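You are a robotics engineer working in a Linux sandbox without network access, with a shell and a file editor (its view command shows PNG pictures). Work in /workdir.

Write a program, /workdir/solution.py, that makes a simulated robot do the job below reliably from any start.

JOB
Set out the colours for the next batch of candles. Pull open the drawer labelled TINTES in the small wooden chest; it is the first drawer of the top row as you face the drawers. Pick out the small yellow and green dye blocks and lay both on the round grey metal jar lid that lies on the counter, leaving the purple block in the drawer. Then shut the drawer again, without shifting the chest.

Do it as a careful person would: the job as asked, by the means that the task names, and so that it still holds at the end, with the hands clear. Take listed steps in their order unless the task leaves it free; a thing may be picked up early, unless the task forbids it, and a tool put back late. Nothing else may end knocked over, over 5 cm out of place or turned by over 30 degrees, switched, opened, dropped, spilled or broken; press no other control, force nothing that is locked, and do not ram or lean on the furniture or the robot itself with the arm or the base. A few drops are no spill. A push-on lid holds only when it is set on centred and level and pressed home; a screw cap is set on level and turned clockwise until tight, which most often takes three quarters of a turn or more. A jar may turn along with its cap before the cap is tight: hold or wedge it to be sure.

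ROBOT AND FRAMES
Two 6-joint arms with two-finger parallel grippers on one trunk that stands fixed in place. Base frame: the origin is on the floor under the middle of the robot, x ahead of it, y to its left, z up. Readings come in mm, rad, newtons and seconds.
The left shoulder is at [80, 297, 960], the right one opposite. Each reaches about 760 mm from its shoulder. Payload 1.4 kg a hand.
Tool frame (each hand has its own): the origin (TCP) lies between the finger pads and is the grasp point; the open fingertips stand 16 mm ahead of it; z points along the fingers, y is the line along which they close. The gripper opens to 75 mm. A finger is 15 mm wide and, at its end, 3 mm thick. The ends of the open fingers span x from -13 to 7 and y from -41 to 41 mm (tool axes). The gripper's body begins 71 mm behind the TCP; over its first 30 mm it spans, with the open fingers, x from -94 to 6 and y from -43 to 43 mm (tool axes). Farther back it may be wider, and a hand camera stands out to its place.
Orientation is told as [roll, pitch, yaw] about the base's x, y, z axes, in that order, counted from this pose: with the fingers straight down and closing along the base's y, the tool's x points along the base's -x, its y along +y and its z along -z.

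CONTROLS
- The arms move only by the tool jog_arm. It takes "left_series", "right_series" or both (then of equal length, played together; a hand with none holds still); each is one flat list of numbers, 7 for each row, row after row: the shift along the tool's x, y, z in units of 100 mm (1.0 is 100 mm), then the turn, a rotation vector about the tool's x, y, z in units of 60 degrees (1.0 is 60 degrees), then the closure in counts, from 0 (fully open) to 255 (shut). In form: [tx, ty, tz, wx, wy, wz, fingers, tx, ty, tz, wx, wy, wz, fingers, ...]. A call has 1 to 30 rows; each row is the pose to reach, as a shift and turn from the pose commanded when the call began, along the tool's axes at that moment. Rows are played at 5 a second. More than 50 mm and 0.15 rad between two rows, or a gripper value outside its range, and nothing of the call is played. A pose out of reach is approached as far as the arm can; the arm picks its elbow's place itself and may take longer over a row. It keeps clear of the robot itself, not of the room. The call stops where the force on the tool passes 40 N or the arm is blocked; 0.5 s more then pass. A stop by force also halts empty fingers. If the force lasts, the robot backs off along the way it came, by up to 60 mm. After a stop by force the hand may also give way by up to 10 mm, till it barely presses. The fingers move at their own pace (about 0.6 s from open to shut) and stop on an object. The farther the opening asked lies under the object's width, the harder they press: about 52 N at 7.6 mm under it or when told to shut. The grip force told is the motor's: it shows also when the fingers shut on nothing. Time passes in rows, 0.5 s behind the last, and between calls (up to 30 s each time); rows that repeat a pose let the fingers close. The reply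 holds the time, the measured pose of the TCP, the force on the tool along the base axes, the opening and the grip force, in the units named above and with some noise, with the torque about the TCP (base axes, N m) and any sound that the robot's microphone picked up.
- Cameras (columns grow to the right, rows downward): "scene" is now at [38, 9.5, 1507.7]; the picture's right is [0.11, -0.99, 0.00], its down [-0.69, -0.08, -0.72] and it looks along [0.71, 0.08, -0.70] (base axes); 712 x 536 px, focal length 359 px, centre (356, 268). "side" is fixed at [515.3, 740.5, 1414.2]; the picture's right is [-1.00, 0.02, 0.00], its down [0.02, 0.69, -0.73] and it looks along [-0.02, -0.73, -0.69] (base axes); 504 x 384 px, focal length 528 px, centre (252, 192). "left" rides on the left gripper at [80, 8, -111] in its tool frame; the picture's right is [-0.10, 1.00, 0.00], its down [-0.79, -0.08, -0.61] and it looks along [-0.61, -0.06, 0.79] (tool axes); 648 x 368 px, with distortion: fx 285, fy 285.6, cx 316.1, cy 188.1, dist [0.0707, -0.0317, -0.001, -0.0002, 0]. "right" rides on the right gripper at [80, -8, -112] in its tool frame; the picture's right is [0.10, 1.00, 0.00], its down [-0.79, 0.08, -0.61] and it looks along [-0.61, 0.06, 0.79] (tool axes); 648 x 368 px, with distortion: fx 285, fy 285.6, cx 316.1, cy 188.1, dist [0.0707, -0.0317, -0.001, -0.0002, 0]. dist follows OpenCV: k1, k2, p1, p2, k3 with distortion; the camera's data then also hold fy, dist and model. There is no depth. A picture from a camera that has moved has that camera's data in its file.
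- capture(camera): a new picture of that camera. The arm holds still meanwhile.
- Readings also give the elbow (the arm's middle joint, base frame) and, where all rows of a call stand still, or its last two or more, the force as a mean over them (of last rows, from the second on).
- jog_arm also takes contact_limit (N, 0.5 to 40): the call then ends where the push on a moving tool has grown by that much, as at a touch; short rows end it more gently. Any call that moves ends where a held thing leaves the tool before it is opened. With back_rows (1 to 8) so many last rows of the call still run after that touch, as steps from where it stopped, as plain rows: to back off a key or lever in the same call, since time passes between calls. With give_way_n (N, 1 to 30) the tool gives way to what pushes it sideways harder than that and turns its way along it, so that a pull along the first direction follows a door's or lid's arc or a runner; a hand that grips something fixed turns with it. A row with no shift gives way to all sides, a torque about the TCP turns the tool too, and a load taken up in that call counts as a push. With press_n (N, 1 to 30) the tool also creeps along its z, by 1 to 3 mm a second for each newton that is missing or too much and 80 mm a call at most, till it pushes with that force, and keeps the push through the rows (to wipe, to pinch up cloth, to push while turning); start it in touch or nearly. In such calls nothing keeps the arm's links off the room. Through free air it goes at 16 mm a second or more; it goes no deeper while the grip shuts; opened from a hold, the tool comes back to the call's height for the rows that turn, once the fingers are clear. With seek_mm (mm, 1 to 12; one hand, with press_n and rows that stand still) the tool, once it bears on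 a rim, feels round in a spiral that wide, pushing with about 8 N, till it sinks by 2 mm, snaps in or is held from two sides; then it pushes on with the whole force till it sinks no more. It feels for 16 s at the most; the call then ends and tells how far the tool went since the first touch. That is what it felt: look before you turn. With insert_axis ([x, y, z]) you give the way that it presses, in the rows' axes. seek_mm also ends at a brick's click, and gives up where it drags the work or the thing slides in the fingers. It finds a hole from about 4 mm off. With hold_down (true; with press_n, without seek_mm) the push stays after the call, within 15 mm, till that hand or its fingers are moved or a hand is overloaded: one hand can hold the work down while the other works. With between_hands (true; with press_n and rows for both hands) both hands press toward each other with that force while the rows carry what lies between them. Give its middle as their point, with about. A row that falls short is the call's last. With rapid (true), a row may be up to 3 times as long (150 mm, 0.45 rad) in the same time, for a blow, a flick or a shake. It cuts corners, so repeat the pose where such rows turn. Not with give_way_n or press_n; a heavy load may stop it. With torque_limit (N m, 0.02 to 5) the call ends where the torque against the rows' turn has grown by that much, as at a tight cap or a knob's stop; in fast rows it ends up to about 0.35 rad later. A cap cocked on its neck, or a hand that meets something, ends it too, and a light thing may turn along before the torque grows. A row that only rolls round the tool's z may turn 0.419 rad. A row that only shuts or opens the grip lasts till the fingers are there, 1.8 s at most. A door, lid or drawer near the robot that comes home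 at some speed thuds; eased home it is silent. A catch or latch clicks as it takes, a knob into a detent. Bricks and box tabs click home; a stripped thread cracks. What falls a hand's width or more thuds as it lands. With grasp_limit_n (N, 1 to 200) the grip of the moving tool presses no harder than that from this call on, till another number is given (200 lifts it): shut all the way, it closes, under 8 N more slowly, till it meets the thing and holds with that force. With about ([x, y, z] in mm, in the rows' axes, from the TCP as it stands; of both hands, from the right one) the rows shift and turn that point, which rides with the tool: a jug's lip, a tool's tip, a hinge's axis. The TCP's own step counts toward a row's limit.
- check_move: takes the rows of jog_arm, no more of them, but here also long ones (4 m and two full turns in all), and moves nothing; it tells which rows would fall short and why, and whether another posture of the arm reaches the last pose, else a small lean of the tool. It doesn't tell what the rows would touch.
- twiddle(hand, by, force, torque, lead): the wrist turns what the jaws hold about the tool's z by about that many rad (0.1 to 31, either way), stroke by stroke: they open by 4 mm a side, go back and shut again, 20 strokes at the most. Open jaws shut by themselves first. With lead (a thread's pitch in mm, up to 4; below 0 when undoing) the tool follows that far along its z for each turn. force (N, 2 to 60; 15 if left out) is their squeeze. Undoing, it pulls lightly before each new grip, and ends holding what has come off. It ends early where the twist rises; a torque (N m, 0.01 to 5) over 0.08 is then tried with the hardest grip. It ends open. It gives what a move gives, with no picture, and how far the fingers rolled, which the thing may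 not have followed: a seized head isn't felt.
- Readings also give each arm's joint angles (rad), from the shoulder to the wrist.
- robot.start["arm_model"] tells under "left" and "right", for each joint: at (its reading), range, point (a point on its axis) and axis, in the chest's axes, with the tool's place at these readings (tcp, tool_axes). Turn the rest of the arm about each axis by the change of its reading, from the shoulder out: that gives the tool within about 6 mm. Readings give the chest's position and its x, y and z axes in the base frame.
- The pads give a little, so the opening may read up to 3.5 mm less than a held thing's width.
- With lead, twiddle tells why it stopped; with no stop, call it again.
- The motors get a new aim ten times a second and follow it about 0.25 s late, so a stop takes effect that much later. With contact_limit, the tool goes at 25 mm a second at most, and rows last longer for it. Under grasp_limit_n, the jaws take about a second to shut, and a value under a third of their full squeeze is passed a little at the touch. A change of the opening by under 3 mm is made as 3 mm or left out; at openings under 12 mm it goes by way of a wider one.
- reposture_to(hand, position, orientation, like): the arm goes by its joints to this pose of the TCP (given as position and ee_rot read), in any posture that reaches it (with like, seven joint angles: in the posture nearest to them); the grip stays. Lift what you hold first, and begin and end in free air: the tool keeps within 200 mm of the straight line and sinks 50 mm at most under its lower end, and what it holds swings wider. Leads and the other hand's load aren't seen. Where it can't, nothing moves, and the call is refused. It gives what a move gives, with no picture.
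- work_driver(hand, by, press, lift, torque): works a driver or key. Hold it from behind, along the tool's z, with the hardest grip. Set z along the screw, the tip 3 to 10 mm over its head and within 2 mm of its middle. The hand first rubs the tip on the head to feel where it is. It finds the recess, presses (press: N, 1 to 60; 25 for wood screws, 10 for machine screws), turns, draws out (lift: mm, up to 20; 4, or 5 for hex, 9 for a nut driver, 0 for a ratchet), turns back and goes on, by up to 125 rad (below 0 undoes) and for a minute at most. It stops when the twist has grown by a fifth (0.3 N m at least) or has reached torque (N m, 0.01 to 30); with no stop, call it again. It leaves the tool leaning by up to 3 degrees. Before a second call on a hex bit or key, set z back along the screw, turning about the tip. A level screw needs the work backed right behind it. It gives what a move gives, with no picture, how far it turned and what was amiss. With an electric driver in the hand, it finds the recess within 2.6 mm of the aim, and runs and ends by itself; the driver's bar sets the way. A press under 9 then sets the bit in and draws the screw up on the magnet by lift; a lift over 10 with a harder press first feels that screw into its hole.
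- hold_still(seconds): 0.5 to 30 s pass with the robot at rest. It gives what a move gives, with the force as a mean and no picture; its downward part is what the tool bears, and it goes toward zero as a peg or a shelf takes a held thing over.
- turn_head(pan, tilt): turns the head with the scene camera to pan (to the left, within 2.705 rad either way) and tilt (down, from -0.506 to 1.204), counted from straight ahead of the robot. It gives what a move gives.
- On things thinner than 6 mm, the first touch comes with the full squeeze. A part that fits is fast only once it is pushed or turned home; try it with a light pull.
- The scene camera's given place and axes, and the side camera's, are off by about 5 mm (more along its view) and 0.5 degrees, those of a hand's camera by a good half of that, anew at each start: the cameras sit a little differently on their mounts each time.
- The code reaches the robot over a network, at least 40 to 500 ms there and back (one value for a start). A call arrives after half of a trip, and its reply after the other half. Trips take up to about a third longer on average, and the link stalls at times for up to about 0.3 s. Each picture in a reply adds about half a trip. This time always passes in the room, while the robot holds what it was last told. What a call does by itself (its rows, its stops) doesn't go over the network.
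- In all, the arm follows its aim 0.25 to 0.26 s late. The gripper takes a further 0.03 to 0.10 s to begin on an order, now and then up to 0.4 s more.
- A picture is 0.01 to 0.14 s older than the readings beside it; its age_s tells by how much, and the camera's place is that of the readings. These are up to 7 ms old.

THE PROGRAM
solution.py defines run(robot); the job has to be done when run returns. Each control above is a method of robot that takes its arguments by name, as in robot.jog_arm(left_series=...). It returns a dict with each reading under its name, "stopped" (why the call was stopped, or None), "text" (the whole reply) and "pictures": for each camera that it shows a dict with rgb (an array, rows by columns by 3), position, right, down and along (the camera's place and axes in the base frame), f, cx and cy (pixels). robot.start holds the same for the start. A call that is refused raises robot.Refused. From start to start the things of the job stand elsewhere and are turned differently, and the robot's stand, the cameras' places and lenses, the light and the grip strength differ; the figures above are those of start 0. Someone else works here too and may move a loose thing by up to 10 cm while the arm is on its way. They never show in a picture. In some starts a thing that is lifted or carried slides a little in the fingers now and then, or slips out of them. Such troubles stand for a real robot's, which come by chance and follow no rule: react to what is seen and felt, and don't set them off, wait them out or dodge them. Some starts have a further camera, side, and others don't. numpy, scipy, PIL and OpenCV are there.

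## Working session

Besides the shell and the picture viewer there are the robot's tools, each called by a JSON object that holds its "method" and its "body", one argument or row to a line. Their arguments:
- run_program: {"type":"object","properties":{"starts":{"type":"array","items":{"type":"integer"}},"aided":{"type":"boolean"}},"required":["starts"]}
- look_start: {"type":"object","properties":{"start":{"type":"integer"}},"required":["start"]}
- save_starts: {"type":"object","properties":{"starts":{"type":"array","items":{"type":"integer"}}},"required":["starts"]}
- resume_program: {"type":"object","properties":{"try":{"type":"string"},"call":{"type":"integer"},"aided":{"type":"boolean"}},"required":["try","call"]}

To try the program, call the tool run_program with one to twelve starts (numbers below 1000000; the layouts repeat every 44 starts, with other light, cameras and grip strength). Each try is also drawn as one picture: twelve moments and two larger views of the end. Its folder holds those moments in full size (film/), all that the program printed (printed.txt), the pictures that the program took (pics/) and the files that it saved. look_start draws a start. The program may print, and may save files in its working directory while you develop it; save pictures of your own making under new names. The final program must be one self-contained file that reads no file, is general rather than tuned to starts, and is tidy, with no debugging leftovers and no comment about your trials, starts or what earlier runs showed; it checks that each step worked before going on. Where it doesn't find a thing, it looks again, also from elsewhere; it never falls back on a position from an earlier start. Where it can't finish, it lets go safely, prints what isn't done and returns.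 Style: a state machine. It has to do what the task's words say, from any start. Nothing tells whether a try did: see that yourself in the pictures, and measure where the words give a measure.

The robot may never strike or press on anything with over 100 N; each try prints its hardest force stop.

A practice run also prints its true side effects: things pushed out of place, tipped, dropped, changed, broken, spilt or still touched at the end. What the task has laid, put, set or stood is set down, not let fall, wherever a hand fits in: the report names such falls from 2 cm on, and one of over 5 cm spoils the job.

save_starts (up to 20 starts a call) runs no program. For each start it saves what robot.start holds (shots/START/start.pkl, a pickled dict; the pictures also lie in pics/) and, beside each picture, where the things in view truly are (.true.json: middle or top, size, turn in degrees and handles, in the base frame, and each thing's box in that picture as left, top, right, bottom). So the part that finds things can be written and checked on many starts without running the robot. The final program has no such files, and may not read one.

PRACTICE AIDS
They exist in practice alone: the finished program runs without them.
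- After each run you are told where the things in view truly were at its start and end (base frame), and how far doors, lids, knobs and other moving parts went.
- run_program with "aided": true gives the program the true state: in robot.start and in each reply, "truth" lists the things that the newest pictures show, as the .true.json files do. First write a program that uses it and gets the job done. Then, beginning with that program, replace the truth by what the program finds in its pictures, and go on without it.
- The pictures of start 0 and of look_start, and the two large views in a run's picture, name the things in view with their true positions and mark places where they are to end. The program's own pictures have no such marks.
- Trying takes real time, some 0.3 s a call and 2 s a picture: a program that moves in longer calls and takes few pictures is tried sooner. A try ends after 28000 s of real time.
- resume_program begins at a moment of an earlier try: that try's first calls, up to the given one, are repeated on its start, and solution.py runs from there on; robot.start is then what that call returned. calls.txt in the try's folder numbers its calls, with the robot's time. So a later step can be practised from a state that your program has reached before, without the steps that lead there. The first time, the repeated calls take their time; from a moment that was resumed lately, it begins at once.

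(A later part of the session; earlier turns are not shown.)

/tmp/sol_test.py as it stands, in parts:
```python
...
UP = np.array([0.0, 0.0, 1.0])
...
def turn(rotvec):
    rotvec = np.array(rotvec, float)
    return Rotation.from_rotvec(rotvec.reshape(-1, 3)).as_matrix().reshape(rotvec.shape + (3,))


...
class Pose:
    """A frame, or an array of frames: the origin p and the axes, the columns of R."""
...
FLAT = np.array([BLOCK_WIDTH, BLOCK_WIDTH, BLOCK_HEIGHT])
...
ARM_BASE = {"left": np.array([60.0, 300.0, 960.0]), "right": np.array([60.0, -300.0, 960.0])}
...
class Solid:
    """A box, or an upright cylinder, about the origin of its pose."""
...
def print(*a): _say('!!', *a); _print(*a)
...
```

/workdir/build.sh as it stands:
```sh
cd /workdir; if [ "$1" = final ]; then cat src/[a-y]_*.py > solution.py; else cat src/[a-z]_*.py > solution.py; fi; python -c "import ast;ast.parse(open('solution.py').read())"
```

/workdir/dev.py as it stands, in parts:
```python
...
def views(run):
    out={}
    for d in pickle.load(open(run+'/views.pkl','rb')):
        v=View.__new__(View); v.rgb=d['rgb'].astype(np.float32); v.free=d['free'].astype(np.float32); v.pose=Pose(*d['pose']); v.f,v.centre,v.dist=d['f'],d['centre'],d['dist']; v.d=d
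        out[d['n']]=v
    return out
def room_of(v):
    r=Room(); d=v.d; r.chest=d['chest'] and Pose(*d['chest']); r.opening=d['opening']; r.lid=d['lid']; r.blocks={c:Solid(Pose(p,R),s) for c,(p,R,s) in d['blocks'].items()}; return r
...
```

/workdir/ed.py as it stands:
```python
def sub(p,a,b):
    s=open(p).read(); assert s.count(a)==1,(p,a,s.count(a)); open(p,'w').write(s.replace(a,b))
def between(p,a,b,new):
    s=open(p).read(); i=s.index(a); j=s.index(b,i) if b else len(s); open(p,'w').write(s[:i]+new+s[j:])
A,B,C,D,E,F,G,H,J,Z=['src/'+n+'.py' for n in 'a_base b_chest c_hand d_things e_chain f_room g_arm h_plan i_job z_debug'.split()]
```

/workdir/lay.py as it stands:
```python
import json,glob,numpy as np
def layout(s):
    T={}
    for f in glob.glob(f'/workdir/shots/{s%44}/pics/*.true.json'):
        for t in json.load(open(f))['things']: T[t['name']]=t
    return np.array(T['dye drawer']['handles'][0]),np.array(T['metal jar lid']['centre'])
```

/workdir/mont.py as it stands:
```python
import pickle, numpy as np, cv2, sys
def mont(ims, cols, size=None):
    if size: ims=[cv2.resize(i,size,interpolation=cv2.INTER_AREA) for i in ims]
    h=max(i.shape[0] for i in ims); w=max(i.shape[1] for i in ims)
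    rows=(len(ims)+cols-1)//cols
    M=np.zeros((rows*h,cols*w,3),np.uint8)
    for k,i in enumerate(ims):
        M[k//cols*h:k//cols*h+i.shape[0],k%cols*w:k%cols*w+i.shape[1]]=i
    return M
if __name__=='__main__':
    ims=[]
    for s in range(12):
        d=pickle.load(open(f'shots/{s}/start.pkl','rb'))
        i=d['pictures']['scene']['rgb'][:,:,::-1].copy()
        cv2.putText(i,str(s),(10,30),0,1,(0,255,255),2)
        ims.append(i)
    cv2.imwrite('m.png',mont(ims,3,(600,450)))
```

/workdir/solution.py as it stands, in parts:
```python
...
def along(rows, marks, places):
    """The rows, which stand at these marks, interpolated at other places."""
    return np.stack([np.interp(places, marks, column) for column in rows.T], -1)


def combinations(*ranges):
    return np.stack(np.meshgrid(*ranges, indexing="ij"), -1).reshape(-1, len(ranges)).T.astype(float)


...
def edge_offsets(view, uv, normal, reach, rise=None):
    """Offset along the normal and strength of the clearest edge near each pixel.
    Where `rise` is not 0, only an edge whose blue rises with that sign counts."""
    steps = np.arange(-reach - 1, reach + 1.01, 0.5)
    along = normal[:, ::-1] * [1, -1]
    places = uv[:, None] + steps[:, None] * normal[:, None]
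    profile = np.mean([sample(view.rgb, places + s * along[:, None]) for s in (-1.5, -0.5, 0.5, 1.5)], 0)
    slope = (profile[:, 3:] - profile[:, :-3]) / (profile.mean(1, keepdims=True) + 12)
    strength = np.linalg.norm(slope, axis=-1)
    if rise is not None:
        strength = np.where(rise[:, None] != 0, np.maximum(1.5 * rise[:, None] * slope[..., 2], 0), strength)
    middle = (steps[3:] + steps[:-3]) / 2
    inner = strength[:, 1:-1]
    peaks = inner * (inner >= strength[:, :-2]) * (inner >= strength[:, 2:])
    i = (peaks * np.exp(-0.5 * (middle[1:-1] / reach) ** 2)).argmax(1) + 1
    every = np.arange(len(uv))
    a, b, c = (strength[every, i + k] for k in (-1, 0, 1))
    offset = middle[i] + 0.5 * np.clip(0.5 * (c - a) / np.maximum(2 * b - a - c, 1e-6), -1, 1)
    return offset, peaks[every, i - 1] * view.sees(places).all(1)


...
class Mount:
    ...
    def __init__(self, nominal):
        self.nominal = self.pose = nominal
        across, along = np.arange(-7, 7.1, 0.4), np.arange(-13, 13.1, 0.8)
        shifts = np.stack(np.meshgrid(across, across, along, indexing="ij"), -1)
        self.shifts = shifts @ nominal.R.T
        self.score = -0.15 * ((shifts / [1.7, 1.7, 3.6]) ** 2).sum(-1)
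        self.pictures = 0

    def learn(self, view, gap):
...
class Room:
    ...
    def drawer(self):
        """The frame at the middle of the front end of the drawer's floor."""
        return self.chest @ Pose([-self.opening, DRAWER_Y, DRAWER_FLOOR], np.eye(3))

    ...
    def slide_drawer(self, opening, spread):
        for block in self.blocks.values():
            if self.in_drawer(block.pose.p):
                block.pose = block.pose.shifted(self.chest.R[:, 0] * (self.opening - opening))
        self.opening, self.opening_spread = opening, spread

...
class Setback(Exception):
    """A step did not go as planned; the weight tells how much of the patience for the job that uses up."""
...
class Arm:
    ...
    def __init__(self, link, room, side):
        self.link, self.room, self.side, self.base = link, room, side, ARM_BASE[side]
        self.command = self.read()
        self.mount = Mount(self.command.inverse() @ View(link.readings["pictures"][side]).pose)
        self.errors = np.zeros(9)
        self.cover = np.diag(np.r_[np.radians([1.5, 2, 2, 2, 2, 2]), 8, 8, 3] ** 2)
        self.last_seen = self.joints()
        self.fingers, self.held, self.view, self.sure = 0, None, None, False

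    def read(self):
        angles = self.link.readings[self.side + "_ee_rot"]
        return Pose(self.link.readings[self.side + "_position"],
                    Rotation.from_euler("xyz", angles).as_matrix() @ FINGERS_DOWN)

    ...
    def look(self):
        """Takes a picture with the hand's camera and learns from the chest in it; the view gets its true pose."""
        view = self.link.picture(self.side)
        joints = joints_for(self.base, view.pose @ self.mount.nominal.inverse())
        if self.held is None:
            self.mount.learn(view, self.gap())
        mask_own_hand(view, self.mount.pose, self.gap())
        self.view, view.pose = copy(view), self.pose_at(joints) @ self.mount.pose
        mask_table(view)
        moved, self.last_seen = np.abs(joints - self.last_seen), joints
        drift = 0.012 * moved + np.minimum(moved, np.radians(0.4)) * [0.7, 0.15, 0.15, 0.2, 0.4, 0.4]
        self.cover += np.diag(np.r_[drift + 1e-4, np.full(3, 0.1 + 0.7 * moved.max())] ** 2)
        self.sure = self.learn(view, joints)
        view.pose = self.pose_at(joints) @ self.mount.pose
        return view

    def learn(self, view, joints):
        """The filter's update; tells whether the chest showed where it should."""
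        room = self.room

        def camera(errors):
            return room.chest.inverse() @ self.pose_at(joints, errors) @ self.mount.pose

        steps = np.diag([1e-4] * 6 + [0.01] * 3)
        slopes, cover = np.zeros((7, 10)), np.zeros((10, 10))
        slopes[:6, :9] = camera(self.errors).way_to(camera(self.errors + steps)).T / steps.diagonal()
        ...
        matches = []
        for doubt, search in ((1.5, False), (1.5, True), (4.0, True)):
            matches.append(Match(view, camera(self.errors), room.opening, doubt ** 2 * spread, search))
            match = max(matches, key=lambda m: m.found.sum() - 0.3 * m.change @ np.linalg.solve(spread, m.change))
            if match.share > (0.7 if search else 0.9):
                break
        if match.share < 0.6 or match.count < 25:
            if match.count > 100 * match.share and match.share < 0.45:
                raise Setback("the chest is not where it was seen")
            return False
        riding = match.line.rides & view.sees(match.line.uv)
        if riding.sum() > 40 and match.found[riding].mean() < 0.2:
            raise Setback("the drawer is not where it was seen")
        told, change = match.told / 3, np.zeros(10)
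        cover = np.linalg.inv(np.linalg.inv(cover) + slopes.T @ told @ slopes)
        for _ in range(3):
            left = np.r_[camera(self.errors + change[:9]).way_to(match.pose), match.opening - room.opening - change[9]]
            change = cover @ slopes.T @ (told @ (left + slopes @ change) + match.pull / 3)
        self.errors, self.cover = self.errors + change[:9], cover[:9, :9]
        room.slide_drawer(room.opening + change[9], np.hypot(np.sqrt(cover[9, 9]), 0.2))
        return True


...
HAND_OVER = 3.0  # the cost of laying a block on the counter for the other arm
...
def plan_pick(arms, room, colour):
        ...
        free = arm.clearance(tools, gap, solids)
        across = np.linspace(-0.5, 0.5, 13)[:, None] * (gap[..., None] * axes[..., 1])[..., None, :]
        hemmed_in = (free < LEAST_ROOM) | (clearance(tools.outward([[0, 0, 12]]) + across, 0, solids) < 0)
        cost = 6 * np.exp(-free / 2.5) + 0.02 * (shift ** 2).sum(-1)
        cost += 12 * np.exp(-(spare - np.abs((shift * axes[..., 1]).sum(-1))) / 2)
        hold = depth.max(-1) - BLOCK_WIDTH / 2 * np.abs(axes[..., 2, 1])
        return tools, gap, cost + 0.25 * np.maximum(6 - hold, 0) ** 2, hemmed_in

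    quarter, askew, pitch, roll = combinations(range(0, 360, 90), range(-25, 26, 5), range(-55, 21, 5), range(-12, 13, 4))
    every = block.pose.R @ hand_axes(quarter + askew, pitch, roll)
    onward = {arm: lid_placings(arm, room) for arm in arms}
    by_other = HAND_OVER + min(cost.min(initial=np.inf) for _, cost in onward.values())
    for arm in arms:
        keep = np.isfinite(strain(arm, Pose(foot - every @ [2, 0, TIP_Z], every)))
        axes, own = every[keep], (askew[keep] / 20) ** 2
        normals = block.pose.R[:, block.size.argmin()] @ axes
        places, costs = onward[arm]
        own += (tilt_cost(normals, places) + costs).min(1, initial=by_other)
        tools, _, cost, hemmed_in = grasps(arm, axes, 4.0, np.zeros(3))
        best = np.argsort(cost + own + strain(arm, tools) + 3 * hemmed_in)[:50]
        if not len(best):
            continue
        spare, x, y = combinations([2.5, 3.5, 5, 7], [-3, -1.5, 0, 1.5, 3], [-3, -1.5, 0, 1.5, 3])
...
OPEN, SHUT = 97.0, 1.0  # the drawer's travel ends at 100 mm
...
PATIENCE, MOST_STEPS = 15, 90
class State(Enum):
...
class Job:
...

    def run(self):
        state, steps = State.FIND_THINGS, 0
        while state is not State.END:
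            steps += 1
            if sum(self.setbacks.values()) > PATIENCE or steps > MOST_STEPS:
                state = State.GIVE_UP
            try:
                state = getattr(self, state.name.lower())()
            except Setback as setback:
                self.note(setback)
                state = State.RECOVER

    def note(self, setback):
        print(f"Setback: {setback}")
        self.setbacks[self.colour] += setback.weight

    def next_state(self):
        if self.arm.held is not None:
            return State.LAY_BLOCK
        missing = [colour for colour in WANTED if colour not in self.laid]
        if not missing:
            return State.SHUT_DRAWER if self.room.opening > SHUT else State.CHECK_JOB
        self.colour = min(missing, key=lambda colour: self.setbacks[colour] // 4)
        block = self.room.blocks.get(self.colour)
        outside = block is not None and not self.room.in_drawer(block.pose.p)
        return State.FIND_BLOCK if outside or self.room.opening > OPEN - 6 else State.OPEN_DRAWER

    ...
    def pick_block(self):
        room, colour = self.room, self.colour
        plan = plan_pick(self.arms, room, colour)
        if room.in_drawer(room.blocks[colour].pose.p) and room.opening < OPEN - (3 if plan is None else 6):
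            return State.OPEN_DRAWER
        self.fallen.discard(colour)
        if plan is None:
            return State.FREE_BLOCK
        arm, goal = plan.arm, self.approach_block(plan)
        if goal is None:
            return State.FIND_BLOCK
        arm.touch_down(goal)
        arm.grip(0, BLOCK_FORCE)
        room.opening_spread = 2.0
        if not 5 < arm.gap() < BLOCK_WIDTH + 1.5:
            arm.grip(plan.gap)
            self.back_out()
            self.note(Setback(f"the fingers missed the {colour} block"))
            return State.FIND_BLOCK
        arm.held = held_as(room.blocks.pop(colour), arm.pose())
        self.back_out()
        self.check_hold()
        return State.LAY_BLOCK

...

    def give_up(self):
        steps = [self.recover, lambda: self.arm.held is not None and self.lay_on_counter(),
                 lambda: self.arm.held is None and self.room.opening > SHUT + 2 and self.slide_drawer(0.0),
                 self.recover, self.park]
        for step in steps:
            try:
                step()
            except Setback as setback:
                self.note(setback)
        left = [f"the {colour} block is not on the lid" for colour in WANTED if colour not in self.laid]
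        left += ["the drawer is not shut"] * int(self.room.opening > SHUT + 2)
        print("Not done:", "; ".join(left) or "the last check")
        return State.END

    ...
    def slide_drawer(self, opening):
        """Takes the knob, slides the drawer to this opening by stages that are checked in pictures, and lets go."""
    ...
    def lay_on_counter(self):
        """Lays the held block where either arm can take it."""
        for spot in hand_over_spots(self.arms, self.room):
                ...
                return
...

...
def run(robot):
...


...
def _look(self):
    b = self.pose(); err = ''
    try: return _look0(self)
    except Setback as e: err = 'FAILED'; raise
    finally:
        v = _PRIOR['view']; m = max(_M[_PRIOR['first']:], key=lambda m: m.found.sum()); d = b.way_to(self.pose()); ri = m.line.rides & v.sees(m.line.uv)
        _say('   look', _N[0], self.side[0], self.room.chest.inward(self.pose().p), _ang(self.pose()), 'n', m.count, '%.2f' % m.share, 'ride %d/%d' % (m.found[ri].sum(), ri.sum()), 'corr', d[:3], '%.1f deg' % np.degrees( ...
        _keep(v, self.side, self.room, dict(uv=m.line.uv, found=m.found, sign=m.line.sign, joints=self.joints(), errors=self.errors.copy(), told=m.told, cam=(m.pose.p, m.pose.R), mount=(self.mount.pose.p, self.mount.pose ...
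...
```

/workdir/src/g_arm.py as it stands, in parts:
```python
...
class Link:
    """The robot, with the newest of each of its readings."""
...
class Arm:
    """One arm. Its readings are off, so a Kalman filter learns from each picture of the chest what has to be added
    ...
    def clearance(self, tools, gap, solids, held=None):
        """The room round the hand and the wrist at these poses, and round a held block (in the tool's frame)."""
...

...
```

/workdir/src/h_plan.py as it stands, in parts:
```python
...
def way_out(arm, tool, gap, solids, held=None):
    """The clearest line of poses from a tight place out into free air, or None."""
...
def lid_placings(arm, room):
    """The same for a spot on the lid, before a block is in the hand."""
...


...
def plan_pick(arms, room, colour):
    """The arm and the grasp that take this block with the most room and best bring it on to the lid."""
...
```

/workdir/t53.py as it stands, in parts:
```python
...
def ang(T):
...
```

```bash
cd /workdir && cat > t62.py <<'E'
from t53 import *
import dev
def state(run,n):
    V=views(run); room=room_of(V[n]); room.bare=np.full(room.counter.shape[:2],100,np.float32)
    link=Link(Rb); arms=[Arm(link,room,side) for side in ARM_BASE]
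    for k,v in V.items():
        e=v.d['extra']
        if k<=n and e and 'errors' in e:
            a=arms[e['side']=='right']; a.errors=e['errors']; a.mount.pose=Pose(*e['mount'])
    return V,room,arms
if __name__=='__main__':
    V,room,arms=state('runs/025_start0',108)
    print(room.lid, room.blocks.keys())
    room.blocks['yellow']=Solid(Pose([459.4,-58.7,724],turn(UP*np.radians(24))),FLAT)
    G=dev.__dict__; f0=G['first_with_way']
    def f(options,solids):
        o=sorted(options,key=lambda o:o[0]); print(' options',len(o))
        for c,arm,T,g in o[:5]: print('   ',arm.side,round(c,1),ang(T),arm.clearance(T,g,solids).round(1), way_out(arm,T,g,solids) is not None)
        return f0(options,solids)
    G['first_with_way']=f
    print(plan_pick(arms,room,'yellow'))
    print([lid_placings(a,room)[1].min(initial=np.inf) for a in arms])
E
python3 t62.py
```

```text
[776.5  274.86 732.92] dict_keys(['purple', 'green', 'yellow'])
 options 100
    left inf (-1 -55 -12) 1.6 True
    left inf (-1 -55 -8) 1.1 True
    left inf (-1 -55 -4) 0.1 True
    left inf (-1 -55 -0) -0.9 True
    left inf (-1 -55 4) 0.1 True
None
[np.float64(inf), np.float64(inf)]
```

```bash
cd /workdir && python3 - <<'E'
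from ed import *
s=open(A).read()
open(A,'w').write('''"""Opens the TINTES drawer, lays the yellow and the green dye block on the jar lid and shuts the drawer.

The chest is the reference for everything. Its outline is matched in every picture, which tells where the cameras and
hands truly are and how far the drawer stands open; the lid and the blocks are then measured in the same pictures.
Lengths are in mm and angles in rad, but for the degrees of `hand_axes`. The state machine is `Job`, at the end.
"""
'''+s)
sub(H,'''    by_other = HAND_OVER + min(cost.min(initial=np.inf) for _, cost in onward.values())
''','''    by_other = HAND_OVER + min(cost.min(initial=np.inf) for _, cost in onward.values())
    if np.isinf(by_other):
        raise Setback("no hand can reach the lid", weight=3)
''')
sub(H,'''    quarter, askew, pitch, roll = combinations(range(0, 360, 90), range(-25, 26, 5), range(-55, 21, 5), range(-12, 13, 4))
''','''    quarter, askew, pitch, roll = combinations(range(0, 360, 90), range(-25, 26, 5),
                                               range(-55, 21, 5), range(-12, 13, 4))
''')
between(J,'''    def run(self):''','''    def next_state(self):''','''    def run(self):
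        state, steps = State.FIND_THINGS, 0
        while state is not State.END:
            steps += 1
            if sum(self.setbacks.values()) > PATIENCE or steps > MOST_STEPS:
                state = State.GIVE_UP
            state = self.attempt(getattr(self, state.name.lower()))

    def attempt(self, step):
        """Runs a step. A setback, or a picture in which nothing can be fitted, leads to RECOVER."""
        try:
            return step()
        except (Setback, ValueError) as trouble:
            self.note(trouble, getattr(trouble, "weight", 1))
            return State.RECOVER

    def note(self, trouble, weight=1):
        print(f"Setback: {trouble}")
        self.setbacks[self.colour] += weight

''')
sub(J,'self.note(Setback(f"the fingers missed the {colour} block"))','self.note(f"the fingers missed the {colour} block")')
between(J,'''    def give_up(self):''','''        left = [f"the''','''    def give_up(self):
        def empty_hand():
            if self.arm.held is not None:
                self.lay_on_counter()

        def shut_drawer():
            if self.arm.held is None and self.room.opening > SHUT + 2:
                self.slide_drawer(0.0)

        for step in (self.recover, empty_hand, shut_drawer, self.recover, self.park):
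            self.attempt(step)
''')
sub(G,"self.fingers, self.held, self.view, self.sure = 0, None, None, False","self.fingers, self.held, self.view = 0, None, None")
sub(G,"        self.sure = self.learn(view, joints)\n","        self.learn(view, joints)\n")
sub(G,'''"""The filter's update; tells whether the chest showed where it should."""''','''"""The filter's update, which is left out if too little of the chest shows."""''')
sub(G,'''                raise Setback("the chest is not where it was seen")
            return False
''','''                raise Setback("the chest is not where it was seen")
            return
''')
sub(G,'''np.hypot(np.sqrt(cover[9, 9]), 0.2))
        return True
''','''np.hypot(np.sqrt(cover[9, 9]), 0.2))
''')
sub(Z,"err or ('' if self.sure else 'UNSURE')","err or ('' if m.share >= 0.6 and m.count >= 25 else 'UNSURE')")
sub(B,'''    along = normal[:, ::-1] * [1, -1]
''','''    tangent = normal[:, ::-1] * [1, -1]
''')
sub(B,"places + s * along[:, None]","places + s * tangent[:, None]")
sub(C,'''        across, along = np.arange(-7, 7.1, 0.4), np.arange(-13, 13.1, 0.8)
        shifts = np.stack(np.meshgrid(across, across, along, indexing="ij"), -1)''','''        across, ahead = np.arange(-7, 7.1, 0.4), np.arange(-13, 13.1, 0.8)
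        shifts = np.stack(np.meshgrid(across, across, ahead, indexing="ij"), -1)''')
E
sh build.sh final; awk 'length>120{print FILENAME": "FNR": "length}' solution.py; python3 -m pyflakes solution.py 2>&1 | head; python3 - <<'E'
import ast,re
s=open('/workdir/solution.py').read(); t=ast.parse(s)
names=[n.name for n in ast.walk(t) if isinstance(n,(ast.FunctionDef,ast.ClassDef))]+[x.id for n in t.body if isinstance(n,ast.Assign) for x in ast.walk(n.targets[0]) if isinstance(x,ast.Name)]
print([n for n in names if len(re.findall(r'\b'+n+r'\b',s))<2])
attrs=set(re.findall(r'self\.(\w+)',s)); print([a for a in attrs if len(re.findall(r'\.'+a+r'\b',s))<2 and 'def '+a not in s])
print(len(s.splitlines()))
E
sh build.sh
```

```text
python3.13: No module named pyflakes
['__getitem__', '__matmul__', 'on_level', 'find_things', 'open_drawer', 'find_block', 'pick_block', 'free_block', 'lay_block', 'find_lid', 'check_job', 'give_up']
['weight']
1677
```

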